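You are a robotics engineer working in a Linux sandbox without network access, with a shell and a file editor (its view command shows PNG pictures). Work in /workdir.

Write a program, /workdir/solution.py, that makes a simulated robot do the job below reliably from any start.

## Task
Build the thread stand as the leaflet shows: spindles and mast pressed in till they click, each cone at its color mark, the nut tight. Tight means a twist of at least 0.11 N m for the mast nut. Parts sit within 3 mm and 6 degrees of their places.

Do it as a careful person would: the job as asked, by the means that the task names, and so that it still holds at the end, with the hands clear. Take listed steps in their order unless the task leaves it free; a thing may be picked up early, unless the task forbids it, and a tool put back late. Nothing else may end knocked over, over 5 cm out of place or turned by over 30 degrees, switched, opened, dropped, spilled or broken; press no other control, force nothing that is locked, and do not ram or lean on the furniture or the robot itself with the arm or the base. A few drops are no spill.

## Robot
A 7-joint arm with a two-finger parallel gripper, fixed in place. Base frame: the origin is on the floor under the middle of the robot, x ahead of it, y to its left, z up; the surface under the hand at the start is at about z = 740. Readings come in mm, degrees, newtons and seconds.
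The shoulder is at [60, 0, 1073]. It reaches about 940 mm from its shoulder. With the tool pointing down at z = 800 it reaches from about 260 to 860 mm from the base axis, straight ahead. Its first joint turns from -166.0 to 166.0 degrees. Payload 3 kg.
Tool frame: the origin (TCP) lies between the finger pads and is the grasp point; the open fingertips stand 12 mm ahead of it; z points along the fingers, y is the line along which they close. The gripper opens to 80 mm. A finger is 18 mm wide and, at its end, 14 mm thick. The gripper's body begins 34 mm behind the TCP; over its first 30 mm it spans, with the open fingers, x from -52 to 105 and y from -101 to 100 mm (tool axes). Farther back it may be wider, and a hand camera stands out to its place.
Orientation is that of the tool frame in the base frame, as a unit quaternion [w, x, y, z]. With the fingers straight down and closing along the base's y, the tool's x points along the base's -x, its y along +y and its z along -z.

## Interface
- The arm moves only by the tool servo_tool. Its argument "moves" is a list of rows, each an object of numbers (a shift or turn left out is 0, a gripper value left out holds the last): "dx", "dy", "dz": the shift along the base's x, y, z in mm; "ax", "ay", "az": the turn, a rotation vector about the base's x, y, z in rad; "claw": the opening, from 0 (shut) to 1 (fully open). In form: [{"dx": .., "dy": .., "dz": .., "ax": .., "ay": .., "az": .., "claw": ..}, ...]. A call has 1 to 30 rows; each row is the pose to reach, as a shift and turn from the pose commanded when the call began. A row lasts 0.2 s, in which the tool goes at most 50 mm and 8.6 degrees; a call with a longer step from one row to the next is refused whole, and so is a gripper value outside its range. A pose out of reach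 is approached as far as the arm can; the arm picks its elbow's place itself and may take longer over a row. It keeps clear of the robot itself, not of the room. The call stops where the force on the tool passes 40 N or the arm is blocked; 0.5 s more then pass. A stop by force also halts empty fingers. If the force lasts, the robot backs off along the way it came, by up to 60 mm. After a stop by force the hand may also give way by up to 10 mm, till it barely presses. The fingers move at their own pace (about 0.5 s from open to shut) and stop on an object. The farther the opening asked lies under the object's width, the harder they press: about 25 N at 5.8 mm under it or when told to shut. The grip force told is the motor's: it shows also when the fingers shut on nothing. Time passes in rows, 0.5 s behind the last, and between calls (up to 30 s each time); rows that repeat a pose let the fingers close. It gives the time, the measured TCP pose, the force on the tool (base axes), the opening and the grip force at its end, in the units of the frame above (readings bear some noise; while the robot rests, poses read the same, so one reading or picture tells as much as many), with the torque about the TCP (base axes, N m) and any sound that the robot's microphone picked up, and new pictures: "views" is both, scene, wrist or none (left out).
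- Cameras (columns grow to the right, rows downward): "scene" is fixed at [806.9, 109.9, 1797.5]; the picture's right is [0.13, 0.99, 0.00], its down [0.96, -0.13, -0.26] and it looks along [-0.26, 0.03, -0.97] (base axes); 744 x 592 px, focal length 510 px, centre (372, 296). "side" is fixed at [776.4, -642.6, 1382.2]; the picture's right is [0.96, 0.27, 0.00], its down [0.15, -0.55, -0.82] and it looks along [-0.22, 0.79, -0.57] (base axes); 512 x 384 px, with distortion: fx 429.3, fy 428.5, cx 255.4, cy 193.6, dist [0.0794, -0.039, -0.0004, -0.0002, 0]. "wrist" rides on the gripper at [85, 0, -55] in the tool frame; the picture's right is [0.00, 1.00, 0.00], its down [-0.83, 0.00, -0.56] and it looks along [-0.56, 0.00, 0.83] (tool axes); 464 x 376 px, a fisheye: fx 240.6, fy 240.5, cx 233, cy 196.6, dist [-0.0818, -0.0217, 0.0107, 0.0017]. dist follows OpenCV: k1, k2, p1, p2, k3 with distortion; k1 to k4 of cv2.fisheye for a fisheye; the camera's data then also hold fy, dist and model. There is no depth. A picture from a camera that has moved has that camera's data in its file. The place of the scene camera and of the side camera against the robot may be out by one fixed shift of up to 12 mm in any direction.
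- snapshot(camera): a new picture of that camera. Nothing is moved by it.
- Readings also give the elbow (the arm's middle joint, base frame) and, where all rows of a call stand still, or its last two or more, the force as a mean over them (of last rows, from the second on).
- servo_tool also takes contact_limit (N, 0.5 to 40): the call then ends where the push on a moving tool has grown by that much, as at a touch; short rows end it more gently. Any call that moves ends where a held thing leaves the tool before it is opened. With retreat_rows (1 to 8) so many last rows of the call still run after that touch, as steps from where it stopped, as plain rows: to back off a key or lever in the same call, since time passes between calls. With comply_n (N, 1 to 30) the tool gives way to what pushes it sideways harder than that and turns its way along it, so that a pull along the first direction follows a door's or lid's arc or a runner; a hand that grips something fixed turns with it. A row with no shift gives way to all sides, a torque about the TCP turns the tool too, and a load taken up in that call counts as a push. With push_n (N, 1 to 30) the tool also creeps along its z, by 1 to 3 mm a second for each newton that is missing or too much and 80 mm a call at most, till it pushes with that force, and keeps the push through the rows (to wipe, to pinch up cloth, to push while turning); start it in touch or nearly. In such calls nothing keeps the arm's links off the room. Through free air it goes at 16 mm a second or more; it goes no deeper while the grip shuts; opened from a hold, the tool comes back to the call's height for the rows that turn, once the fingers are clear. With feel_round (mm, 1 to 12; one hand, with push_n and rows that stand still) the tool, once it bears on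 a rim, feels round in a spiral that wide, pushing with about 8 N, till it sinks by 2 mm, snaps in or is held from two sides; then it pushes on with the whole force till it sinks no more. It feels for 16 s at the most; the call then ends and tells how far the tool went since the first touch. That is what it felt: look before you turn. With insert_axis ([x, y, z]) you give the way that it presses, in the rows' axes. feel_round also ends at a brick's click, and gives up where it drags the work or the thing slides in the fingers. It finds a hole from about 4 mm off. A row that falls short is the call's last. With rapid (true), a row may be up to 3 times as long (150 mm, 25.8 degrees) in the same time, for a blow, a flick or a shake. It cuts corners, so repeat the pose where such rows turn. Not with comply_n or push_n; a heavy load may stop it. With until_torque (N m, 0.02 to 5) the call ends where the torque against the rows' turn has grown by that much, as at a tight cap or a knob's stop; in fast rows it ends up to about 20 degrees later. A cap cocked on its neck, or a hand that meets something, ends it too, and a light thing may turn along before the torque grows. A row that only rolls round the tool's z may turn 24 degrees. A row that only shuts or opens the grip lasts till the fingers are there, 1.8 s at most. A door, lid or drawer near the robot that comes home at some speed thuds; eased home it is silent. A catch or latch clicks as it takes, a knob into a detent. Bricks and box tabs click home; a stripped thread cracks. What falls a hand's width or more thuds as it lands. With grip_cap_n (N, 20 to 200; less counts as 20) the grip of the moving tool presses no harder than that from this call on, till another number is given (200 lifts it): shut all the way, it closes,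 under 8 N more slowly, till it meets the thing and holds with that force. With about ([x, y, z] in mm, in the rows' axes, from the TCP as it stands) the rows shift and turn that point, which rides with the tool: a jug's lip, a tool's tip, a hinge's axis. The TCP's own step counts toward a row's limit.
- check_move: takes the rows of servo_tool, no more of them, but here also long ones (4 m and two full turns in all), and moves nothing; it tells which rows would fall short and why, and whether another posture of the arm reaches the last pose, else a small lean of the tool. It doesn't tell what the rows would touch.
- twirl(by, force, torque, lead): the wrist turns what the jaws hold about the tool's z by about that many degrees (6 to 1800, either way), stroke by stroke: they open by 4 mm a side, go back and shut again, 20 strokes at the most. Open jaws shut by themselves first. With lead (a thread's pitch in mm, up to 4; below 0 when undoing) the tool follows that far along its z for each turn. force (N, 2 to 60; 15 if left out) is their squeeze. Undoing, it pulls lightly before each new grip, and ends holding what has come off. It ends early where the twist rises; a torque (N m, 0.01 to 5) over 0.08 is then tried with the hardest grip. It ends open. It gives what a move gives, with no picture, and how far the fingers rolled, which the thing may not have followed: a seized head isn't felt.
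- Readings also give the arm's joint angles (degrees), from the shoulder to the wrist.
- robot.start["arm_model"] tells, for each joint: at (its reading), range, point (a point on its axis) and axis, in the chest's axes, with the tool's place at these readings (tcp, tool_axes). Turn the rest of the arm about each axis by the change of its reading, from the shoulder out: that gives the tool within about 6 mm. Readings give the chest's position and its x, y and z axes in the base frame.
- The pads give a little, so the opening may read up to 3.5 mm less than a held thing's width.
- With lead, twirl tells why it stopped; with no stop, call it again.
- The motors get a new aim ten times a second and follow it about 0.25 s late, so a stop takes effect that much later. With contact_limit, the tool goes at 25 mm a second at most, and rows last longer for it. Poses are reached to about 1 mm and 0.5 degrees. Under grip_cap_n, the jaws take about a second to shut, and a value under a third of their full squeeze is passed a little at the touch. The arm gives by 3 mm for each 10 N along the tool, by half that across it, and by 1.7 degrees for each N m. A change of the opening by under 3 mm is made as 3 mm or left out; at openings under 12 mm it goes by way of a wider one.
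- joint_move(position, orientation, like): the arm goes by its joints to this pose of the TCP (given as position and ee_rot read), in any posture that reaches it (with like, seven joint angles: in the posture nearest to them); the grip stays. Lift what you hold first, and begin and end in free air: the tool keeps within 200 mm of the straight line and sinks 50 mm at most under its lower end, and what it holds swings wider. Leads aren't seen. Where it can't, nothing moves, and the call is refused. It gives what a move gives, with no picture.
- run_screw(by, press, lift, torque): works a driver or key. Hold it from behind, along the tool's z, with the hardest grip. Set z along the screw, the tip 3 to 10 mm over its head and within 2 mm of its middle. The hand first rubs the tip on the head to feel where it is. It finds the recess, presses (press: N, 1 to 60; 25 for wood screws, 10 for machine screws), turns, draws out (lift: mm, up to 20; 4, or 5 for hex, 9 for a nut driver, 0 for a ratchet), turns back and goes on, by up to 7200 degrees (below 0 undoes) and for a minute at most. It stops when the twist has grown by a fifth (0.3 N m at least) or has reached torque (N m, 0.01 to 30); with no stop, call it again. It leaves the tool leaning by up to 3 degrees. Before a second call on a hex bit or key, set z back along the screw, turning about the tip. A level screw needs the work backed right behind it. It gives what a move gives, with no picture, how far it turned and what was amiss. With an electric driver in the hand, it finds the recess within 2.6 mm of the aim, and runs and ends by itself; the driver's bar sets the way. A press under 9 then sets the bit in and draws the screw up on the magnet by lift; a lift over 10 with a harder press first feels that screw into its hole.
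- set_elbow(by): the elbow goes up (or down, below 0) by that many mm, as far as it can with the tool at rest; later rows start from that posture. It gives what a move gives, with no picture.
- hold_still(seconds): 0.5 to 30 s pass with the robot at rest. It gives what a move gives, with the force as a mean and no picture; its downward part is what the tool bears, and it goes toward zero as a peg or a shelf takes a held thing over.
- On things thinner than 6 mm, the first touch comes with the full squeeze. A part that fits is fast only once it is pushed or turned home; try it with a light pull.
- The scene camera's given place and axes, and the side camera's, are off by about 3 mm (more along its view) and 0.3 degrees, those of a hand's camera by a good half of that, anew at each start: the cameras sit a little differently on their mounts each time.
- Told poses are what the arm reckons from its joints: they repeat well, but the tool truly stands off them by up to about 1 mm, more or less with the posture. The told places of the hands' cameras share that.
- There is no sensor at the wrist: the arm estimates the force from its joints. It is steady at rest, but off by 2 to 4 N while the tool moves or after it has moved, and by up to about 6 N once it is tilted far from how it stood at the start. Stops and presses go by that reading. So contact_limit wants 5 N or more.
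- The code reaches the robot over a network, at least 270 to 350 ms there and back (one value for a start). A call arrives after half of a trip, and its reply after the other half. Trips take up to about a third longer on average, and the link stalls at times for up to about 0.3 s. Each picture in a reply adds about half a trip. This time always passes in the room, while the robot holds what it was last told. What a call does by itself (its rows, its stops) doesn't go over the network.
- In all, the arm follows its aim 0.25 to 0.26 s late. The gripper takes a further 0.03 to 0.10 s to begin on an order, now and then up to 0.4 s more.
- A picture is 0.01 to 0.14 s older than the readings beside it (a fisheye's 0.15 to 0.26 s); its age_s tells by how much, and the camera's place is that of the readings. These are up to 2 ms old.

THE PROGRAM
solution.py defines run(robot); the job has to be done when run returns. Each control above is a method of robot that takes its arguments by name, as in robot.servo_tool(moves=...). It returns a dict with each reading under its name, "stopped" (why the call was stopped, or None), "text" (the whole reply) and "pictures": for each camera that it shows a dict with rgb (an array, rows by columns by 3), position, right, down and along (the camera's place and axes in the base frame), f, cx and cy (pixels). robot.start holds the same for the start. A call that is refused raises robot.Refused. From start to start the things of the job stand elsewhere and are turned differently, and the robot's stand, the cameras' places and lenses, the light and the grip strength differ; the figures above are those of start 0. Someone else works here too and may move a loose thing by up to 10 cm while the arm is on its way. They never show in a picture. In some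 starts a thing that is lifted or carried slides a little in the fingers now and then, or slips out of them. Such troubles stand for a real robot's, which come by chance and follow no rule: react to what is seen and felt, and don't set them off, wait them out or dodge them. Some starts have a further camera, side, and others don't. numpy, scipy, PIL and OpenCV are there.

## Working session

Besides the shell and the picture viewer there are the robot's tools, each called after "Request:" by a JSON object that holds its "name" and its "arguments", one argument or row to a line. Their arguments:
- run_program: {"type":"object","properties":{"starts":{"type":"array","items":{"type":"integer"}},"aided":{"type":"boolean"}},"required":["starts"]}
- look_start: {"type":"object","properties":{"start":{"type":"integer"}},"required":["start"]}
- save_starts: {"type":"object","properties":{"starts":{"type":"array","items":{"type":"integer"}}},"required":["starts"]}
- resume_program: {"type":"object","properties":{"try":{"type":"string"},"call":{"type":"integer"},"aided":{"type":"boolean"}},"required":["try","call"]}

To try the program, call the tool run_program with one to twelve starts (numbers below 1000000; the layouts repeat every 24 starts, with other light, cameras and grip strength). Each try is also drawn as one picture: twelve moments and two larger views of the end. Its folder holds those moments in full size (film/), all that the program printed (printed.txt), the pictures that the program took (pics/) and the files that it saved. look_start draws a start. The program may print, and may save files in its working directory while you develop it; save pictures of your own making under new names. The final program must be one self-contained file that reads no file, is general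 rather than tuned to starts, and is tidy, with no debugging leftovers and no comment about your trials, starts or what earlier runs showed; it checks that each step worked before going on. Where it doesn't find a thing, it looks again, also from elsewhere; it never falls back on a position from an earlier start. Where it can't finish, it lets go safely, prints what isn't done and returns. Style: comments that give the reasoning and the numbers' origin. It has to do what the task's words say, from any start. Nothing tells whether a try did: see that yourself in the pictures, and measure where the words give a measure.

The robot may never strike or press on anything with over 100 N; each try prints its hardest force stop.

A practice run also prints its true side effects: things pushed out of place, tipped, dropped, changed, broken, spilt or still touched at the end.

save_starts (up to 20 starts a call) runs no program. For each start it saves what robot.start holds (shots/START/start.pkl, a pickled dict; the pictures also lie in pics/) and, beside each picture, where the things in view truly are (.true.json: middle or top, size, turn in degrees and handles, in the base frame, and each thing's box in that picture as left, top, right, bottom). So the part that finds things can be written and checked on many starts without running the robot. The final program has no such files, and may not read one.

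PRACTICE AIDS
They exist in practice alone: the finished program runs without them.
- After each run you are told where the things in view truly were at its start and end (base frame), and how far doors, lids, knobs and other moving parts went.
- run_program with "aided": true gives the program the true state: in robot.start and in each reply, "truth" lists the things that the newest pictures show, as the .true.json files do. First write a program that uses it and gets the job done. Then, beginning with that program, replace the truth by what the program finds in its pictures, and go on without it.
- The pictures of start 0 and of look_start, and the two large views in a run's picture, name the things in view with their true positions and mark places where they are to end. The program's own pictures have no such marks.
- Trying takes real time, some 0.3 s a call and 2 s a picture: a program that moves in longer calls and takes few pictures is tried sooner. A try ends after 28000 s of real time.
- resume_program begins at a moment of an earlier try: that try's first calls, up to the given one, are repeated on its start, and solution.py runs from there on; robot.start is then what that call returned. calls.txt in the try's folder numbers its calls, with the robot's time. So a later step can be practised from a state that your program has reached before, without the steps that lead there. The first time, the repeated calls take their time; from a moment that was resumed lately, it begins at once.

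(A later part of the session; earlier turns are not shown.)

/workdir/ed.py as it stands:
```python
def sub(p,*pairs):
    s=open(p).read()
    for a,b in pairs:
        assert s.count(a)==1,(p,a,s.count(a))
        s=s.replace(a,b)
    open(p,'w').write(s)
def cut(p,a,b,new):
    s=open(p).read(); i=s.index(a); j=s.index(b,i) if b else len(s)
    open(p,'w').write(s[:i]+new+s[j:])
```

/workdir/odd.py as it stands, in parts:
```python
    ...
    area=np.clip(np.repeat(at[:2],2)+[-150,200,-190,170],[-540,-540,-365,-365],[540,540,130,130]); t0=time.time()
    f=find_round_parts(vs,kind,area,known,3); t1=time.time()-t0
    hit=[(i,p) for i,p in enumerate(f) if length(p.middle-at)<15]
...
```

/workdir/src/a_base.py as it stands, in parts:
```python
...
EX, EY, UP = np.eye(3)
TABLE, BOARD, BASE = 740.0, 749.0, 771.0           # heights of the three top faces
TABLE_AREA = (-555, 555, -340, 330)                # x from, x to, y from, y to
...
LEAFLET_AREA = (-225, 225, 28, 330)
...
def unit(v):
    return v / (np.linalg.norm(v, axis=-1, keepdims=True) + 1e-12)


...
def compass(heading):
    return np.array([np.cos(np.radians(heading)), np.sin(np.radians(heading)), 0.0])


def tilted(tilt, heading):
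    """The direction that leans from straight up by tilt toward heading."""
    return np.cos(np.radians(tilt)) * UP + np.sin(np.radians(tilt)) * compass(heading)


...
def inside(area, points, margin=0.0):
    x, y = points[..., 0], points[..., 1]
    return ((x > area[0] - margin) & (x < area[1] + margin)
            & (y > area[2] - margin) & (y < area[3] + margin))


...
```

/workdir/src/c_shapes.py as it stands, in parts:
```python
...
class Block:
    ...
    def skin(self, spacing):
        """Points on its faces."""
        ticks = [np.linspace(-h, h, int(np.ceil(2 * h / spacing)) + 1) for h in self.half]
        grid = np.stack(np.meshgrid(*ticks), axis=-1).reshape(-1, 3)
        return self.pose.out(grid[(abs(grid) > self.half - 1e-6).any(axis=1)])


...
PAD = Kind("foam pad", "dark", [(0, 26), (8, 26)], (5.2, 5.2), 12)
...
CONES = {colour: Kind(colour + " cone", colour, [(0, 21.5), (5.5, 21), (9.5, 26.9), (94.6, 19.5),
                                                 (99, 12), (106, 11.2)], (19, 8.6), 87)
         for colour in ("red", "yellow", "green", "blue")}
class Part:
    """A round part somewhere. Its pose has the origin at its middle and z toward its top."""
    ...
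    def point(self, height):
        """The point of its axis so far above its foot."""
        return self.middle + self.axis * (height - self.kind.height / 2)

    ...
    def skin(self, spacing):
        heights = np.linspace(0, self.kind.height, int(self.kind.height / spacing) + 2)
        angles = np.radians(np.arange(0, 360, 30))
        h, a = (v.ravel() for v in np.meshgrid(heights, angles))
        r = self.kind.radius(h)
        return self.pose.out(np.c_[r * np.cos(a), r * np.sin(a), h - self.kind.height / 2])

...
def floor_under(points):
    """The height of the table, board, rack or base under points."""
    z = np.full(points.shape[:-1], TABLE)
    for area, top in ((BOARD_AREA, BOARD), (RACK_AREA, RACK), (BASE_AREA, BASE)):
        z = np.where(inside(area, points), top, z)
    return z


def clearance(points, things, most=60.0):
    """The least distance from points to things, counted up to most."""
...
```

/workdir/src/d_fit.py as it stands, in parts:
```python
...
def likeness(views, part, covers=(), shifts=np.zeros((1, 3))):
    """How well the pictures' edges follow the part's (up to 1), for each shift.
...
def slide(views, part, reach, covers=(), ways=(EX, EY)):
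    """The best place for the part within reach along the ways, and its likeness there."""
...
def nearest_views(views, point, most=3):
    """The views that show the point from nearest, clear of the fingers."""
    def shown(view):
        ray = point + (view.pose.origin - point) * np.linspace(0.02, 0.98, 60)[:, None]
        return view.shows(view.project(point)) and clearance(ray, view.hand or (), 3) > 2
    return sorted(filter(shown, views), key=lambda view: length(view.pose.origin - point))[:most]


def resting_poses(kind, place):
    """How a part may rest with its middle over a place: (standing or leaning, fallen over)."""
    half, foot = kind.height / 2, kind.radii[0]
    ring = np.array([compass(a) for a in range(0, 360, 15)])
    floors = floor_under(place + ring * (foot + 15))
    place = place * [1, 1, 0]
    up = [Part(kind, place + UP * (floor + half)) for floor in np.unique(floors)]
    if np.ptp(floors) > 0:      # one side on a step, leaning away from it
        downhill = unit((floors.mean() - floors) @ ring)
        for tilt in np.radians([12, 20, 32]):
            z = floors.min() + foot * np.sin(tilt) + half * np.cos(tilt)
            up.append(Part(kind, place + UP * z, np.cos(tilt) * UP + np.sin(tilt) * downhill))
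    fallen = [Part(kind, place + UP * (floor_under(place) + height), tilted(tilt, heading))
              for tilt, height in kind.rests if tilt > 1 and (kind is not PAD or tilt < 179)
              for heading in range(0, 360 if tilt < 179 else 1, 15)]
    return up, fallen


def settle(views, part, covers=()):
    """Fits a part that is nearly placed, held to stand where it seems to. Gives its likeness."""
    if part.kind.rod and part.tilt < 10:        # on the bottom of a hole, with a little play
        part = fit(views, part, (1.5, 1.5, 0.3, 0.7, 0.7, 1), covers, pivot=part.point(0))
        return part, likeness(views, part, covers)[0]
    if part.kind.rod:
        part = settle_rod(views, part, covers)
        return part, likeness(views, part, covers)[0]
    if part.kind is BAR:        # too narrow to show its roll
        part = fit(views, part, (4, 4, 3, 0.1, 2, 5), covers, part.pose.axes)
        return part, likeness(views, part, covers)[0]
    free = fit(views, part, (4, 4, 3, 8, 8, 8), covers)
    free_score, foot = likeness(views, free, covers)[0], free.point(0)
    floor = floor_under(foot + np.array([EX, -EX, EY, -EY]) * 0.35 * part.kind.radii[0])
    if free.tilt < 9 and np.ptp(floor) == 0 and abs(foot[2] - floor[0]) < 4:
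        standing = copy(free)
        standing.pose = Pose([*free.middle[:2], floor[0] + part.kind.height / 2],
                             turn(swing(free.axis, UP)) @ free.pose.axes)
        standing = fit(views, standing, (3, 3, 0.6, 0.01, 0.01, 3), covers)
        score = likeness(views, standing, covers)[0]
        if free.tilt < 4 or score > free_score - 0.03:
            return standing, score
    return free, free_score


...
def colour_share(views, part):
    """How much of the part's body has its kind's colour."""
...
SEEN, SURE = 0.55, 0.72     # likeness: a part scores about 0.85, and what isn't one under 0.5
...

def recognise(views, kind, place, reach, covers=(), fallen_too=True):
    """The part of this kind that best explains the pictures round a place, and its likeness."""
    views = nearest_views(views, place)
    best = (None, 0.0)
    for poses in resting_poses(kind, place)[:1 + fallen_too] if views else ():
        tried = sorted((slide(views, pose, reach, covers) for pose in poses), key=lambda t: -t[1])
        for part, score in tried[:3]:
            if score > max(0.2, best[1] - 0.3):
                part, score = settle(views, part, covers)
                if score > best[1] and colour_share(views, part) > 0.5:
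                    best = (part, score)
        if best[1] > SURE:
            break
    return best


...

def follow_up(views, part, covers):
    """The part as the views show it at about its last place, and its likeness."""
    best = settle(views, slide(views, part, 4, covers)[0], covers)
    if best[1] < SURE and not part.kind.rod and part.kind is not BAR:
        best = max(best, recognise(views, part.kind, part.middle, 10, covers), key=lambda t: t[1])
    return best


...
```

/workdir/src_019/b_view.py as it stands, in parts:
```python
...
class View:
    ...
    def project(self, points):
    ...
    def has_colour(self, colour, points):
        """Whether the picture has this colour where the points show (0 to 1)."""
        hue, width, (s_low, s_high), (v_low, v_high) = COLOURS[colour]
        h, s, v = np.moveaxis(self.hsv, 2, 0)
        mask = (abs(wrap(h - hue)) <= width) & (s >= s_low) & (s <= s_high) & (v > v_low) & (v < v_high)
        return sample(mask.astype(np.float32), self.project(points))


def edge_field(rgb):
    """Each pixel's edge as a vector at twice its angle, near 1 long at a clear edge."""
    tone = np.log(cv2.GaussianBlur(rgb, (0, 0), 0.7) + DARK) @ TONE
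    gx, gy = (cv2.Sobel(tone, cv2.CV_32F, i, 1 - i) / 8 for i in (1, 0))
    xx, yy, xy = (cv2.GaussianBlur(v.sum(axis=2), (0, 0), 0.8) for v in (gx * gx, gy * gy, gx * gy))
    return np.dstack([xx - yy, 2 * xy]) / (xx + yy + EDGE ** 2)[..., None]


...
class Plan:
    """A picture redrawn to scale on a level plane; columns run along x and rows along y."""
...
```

```bash
cd /workdir; cat /tmp/bash_jobs.1000/5508855ea3fc/stdout; uptime
```

```text
66
110 239 cone holder [-128. -304.  763.] 21 | found [(0, 1, 19)] 2 11s | rec (1, 19, np.float64(0.76))
110 284 foam pad [  51. -132.  796.] 90 | found [] 0 3s | rec (1, 91, np.float64(0.81))
110 748 blue cone [ 179. -188.  780.] 95 | found [] 0 13s | rec (2, 93, np.float64(0.77))
111 136 foam pad [ 113. -179.  766.] 32 | found [(0, 1, 33)] 1 2s | rec (1, 33, np.float64(0.88))
111 142 cone holder [  67. -304.  763.] 18 | found [(0, 1, 14)] 3 9s | rec (1, 14, np.float64(0.65))
111 177 foam pad [ 126. -127.  796.] 90 | found [] 0 6s | rec (1, 91, np.float64(0.82))
111 252 foam pad [  70. -123.  775.] 180 | found [] 0 7s | rec (1, 0, np.float64(0.87))
111 342 foam pad [ 102. -144.  801.] 75 | found [] 0 3s | rec (2, 89, np.float64(0.39))
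111 437 foam pad [ 103. -146.  796.] 76 | found [] 1 3s | rec (0, 86, np.float64(0.51))
111 437 foam pad [  61. -111.  775.] 180 | found [] 1 2s | rec (1, 0, np.float64(0.69))
111 1050 foam pad [ 151. -144.  775.] 180 | found [] 1 11s | rec (1, 3, np.float64(0.76))
111 1050 blue cone [ 76. -43. 786.] 118 | found [] 0 20s | rec (21, 92, np.float64(0.41))
111 1159 red cone [  34. -129.  832.] 5 | found [] 0 5s | rec (8, 0, np.float64(0.56))
113 137 cone holder [  -7. -303.  763.] 18 | found [(0, 1, 16)] 3 11s | rec (1, 16, np.float64(0.76))
113 204 foam pad [ 126. -130.  796.] 90 | found [] 0 4s | rec (1, 91, np.float64(0.86))
113 311 foam pad [  75. -197.  760.] 165 | found [(0, 1, 15)] 1 8s | rec (1, 16, np.float64(0.83))
113 373 foam pad [ 161. -177.  765.] 153 | found [(0, 1, 28)] 1 8s | rec (1, 28, np.float64(0.87))
113 415 foam pad [  62. -146.  775.] 0 | found [] 0 8s | rec (1, 0, np.float64(0.84))
113 556 foam pad [  67. -148.  775.] 0 | found [] 1 5s | rec (1, 0, np.float64(0.84))
113 608 foam pad [ 163. -175.  764.] 153 | found [(0, 1, 26)] 2 8s | rec (1, 26, np.float64(0.86))
113 608 foam pad [ 127. -124.  796.] 90 | found [] 2 9s | rec (2, 90, np.float64(0.77))
113 632 foam pad [  73. -162.  773.] 60 | found [] 1 10s | rec (2, 38, np.float64(0.65))
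113 856 cone holder [ -35. -137.  790.] 0 | found [] 2 5s | rec (0, 0, np.float64(0.7))
113 856 foam pad [ 131. -114.  796.] 90 | found [] 1 9s | rec (5, 88, np.float64(0.36))
113 862 cone holder [ 113. -111.  839.] 3 | found [] 2 15s | rec (57, 91, np.float64(0.41))
113 905 cone holder [  32. -148.  785.] 97 | found [] 2 4s | rec (1, 97, np.float64(0.6))
113 1067 red cone [ 281. -200.  771.] 95 | found [(0, 2, 95)] 1 10s | rec (1, 94, np.float64(0.75))
114 136 cone holder [-208. -304.  763.] 18 | found [(0, 1, 17)] 3 11s | rec (1, 17, np.float64(0.81))
114 136 foam pad [-106. -290.  752.] 18 | found [(1, 0, 18)] 3 8s | rec (0, 18, np.float64(0.87))
114 171 foam pad [ 126. -130.  796.] 90 | found [] 0 2s | rec (0, 91, np.float64(0.88))
114 267 foam pad [ 158. -145.  771.] 130 | found [] 0 7s | rec (7, 37, np.float64(0.4))
114 267 foam pad [  75. -130.  775.] 180 | found [] 0 9s | rec (1, 0, np.float64(0.91))
114 342 foam pad [  60. -185.  765.] 153 | found [(0, 1, 28)] 1 9s | rec (1, 28, np.float64(0.87))
114 394 foam pad [  92. -129.  805.] 90 | found [] 0 7s | rec (5, 86, np.float64(0.61))
114 446 foam pad [ 157. -140.  771.] 130 | found [] 1 10s | rec (20, 2, np.float64(0.51))
114 446 foam pad [  96. -129.  805.] 90 | found [] 1 10s | rec (3, 90, np.float64(0.64))
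114 582 foam pad [  -9. -188.  774.] 86 | found [(1, 4, 86)] 3 11s | rec (4, 88, np.float64(0.54))
114 709 foam pad [  14. -176.  786.] 25 | found [(0, 6, 18)] 3 8s | rec (6, 16, np.float64(0.65))
114 754 cone holder [ 110. -212.  763.] 97 | found [(1, 1, 91)] 3 8s | rec (1, 94, np.float64(0.84))
114 754 foam pad [  38. -170.  770.] 47 | found [(0, 3, 21)] 1 11s | rec (1, 47, np.float64(0.84))
114 790 cone holder [ 114. -127.  848.] 5 | found [] 1 13s | rec (64, 95, np.float64(0.26))
114 1001 blue cone [176. -92. 785.] 117 | found [(0, 14, 98)] 1 34s | rec (15, 95, np.float64(0.55))
116 170 foam pad [ 168. -169.  765.] 152 | found [(0, 1, 29)] 2 10s | rec (1, 29, np.float64(0.88))
116 242 foam pad [ 122. -139.  797.] 74 | found [] 1 9s | rec (6, 93, np.float64(0.44))
116 242 foam pad [  38. -156.  775.] 0 | found [(0, 1, 1)] 1 10s | rec (1, 1, np.float64(0.84))
116 354 foam pad [  43. -206.  758.] 169 | found [(0, 1, 11)] 2 12s | rec (1, 11, np.float64(0.86))
116 405 foam pad [  78. -150.  775.] 0 | found [(0, 0, 0)] 1 12s | rec (0, 0, np.float64(0.81))
116 477 foam pad [  62. -153.  784.] 180 | found [] 0 8s | rec (27, 20, np.float64(0.65))
116 553 foam pad [ 136. -178.  777.] 149 | found [(0, 0, 18)] 2 11s | rec (0, 17, np.float64(0.74))
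116 553 cone holder [ 102. -201.  763.] 97 | found [(1, 1, 97)] 3 3s | rec (1, 96, np.float64(0.76))
116 611 foam pad [  63. -158.  784.] 180 | found [] 1 6s | rec (0, 1, np.float64(0.8))
116 611 cone holder [ -18. -220.  763.] 97 | found [(0, 1, 96)] 1 8s | rec (1, 96, np.float64(0.8))
116 669 foam pad [  57. -155.  793.] 133 | found [] 1 13s | rec (38, 1, np.float64(0.44))
116 669 foam pad [ 139. -179.  769.] 148 | found [(0, 1, 33)] 3 13s | rec (1, 33, np.float64(0.74))
116 669 blue cone [ 230. -109.  772.] 95 | found [(0, 2, 95)] 1 12s | rec (2, 95, np.float64(0.74))
116 710 cone holder [ 119. -213.  763.] 97 | found [] 0 6s | rec (1, 90, np.float64(0.77))
116 739 foam pad [  42. -149.  796.] 90 | found [] 2 5s | rec (1, 90, np.float64(0.69))
116 739 foam pad [  80. -156.  775.] 0 | found [(0, 1, 2)] 2 5s | rec (1, 2, np.float64(0.64))
116 749 red cone [ 40. -10. 771.] 95 | found [(0, 1, 94)] 1 16s | rec (1, 94, np.float64(0.64))
117 220 foam pad [ 119. -145.  796.] 90 | found [] 0 3s | rec (1, 89, np.float64(0.85))
117 273 foam pad [  73. -118.  775.] 180 | found [] 0 3s | rec (1, 0, np.float64(0.85))
117 325 foam pad [194. -81. 768.] 141 | found [(0, 5, 19)] 1 1s | rec (14, 11, np.float64(0.74))
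117 377 foam pad [ 100. -119.  805.] 79 | found [] 1 5s | rec (11, 92, np.float64(0.54))
117 377 foam pad [ 139. -171.  769.] 136 | found [(0, 4, 35), (1, 4, 6)] 2 9s | rec (1, 44, np.float64(0.89))
117 1294 foam pad [  95. -119.  805.] 90 | found [] 1 9s | rec (8, 91, np.float64(0.32))
117 1294 blue cone [ 146. -129.  855.] 51 | found [] 0 18s | rec (49, 33, np.float64(0.41))
 09:27:49 up 11:18,  0 users,  load average: 0.05, 0.51, 0.52
```

```bash
cd /workdir; python3 - <<'E'
from ed import *
p='src/d_fit.py'
cut(p,'def resting_poses(','def settle(','''def upright_poses(kind, place):
    """How a part may stand with its middle over a place: plumb, or with one side on a step."""
    half, foot = kind.height / 2, kind.radii[0]
    ring = np.array([compass(a) for a in range(0, 360, 15)])
    floors = floor_under(place + ring * (foot + 15))
    poses = [Part(kind, [*place[:2], floor + half]) for floor in np.unique(floors)]
    if np.ptp(floors) > 0:
        downhill = unit((floors.mean() - floors) @ ring)
        for tilt in np.radians([12, 20, 32]):
            z = floors.min() + foot * np.sin(tilt) + half * np.cos(tilt)
            poses.append(Part(kind, [*place[:2], z], np.cos(tilt) * UP + np.sin(tilt) * downhill))
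    return poses


def fallen_poses(kind, place):
    """How it may lie on a level floor."""
    return [Part(kind, [*place[:2], floor_under(place) + height], tilted(tilt, heading))
            for tilt, height in kind.rests if tilt > 1 and (kind is not PAD or tilt < 179)
            for heading in range(0, 360 if tilt < 179 else 1, 15)]


def propped_poses(kind, place):
    """How it may lean on something, or lie on top of it."""
    poses = []
    for tilt in (0, 25, 48, 70, 90) if kind is PAD else (25, 48, 70, 95, 118, 140):
        sine, cosine = np.sin(np.radians(tilt)), np.cos(np.radians(tilt))
        height = (kind.radii * sine + (kind.height / 2 - kind.heights) * cosine).max()
        poses += [Part(kind, [*place[:2], floor_under(place) + height + extra], tilted(tilt, heading))
                  for heading in range(0, 360 if tilt else 1, 24) for extra in (-10, 0, 10)]
    return [part for part in poses if part.skin(20)[:, 2].min() > TABLE - 2]


POSES = (upright_poses, fallen_poses, propped_poses)        # the commonest first


''')
cut(p,'def recognise(','def follow_up(','''def recognise(views, kind, place, reach, covers, tiers=POSES):
    """The part of this kind that best explains the pictures round a place, and its likeness."""
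    views = nearest_views(views, place)
    best = (None, 0.0)
    for poses in tiers if views else ():
        tried = [slide(views, pose, reach, covers) for pose in poses(kind, place)]
        for part, score in sorted(tried, key=lambda pair: -pair[1])[:3]:
            if score > max(0.2, best[1] - 0.3):
                part, score = settle(views, part, covers)
                if score > best[1] and colour_share(views, part) > 0.5:
                    best = (part, score)
        if best[1] > SURE:
            break
    return best


def colour_plan(views, kind, area, z):
    """For each place at a height, how much the views show there of the kind's colour."""
    total = weights = 0
    for view in views:
        plan = Plan(view, area, z, 3.0)
        sign = view.has_colour(kind.colour, plan.points)
        if kind.colour == "white":
            # The table and base are pale, too, but a part has edges running all ways round it.
            edges = edge_field(plan.rgb)
            every_way = (cv2.GaussianBlur(np.linalg.norm(edges, axis=2), (0, 0), 4.5)
                         - np.linalg.norm(cv2.GaussianBlur(edges, (0, 0), 4.5), axis=2))
            sign = cv2.blur(sign, (7, 7)) * every_way * 3
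        elif kind.colour == "dark":     # so is the floor beyond the table
            sign = sign * inside(TABLE_AREA, plan.points, -12)
        weight = plan.valid / np.linalg.norm(plan.points - view.pose.origin, axis=2) ** 3
        if view.hand:       # the lower third of the hand camera's picture is full of fingers
            weight = weight * (view.project(plan.points)[..., 1] < 0.66 * len(view.rgb))
        total, weights = total + weight * sign, weights + weight
    sign = cv2.GaussianBlur(total / (weights + 1e-12), (0, 0), kind.width / 4 / plan.step)
    return sign * ~inside(LEAFLET_AREA, plan.points), plan      # it shows pictures of the parts


def likely_places(views, kind, area, known, upright):
    """Yields places where the kind's colour gathers outside the known things, the likeliest first."""
    if upright:
        heights = (15, 80) if kind in CONES.values() else (min(kind.height, kind.width) / 2,)
    else:
        heights = (8, 28, 48)
    signs = []
    for height in heights:
        sign, plan = colour_plan(views, kind, area, BOARD + height)
        signs.append(sign)
    sign = np.mean(signs, axis=0) if upright else np.max(signs, axis=0)
    while sign.max() > 0.15:
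        row, column = np.unravel_index(sign.argmax(), sign.shape)
        cv2.circle(sign, (int(column), int(row)), int(max(18, kind.width / 2.5) / plan.step), 0, -1)
        place = plan.point(column, row)
        place[2] = floor_under(place) + 10
        if clearance(place + np.outer((0, 15), UP), known, 5) > 3:
            yield place


def find_round_parts(views, kind, area, known, wanted):
    """Parts of a kind in an area that aren't among the known things; stops at so many."""
    found, doubtful = [], []

    def is_new(point):
        return len(found) < wanted and clearance(point[None], known + found, 9) > 2.5

    # First the quick test for standing parts, then the slower ones for other poses.
    for tiers, enough, tries in ((POSES[:1], SURE, 45), (POSES[:2], SURE, 16), (POSES[2:], SURE, 5)):
        places = likely_places(views, kind, area, known, upright=tiers == POSES[:1])
        for place in islice(filter(is_new, places), tries * (len(found) < wanted)):
            part, score = recognise(views, kind, place, 13, known + found, tiers)
            if score > enough and is_new(part.middle):
                found.append(part)
            elif score > SEEN - 0.05:       # a close look will tell
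                doubtful.append((score, part))
    for _, part in sorted(doubtful, key=lambda pair: -pair[0]):
        found += [part] * is_new(part.middle)
    return found


''')
sub(p,('for tiers, enough, tries in ((POSES[:1], SURE, 45), (POSES[:2], SURE, 16), (POSES[2:], SURE, 5)):','for tiers, tries in ((POSES[:1], 45), (POSES[:2], 16), (POSES[2:], 5)):'),('score > enough and','score > SURE and'))
E
sed -i 's/f=find_round_parts(vs,kind,area,known,3)/f=find_round_parts(vs,kind,area,known,1+(kind in (PAD,HOLDER)))/; s/^for run,n,name,at,tilt,vs in pickle.load(open(.\/tmp\/odd.pkl.,.rb.)):/import sys\nfor run,n,name,at,tilt,vs in pickle.load(open("\/tmp\/odd.pkl","rb"))[int(sys.argv[1])::2]:/; s#v/a.png#v/odd%s.png'"'"'%sys.argv[1]+'"'"'#' odd.py; tail -3 odd.py
(OMP_NUM_THREADS=1 python3 odd.py 0 > /tmp/odd0.txt 2>&1 &) ; (OMP_NUM_THREADS=1 python3 odd.py 1 > /tmp/odd1.txt 2>&1 &) ; sleep 45; cat /tmp/odd0.txt /tmp/odd1.txt
```

```text
    print(run[-3:],n,name,at.round(0),tilt,'| found',[(i,round(length(p.middle-at)),round(p.tilt)) for i,p in hit],len(f),'%.0fs'%t1,'| rec',r and (round(length(r.middle-at)),round(r.tilt),round(s,2)))
    if not hit or abs(hit[0][1].tilt-tilt)>10 and abs(hit[0][1].tilt+tilt-180)>10: ims+=[crop(v,at,110,2,[r] if r else [],f'{run[-3:]} {n}') for v in vs[:2]]
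if ims: mont(ims,'v/odd%s.png'%sys.argv[1]+'',8,1)
```

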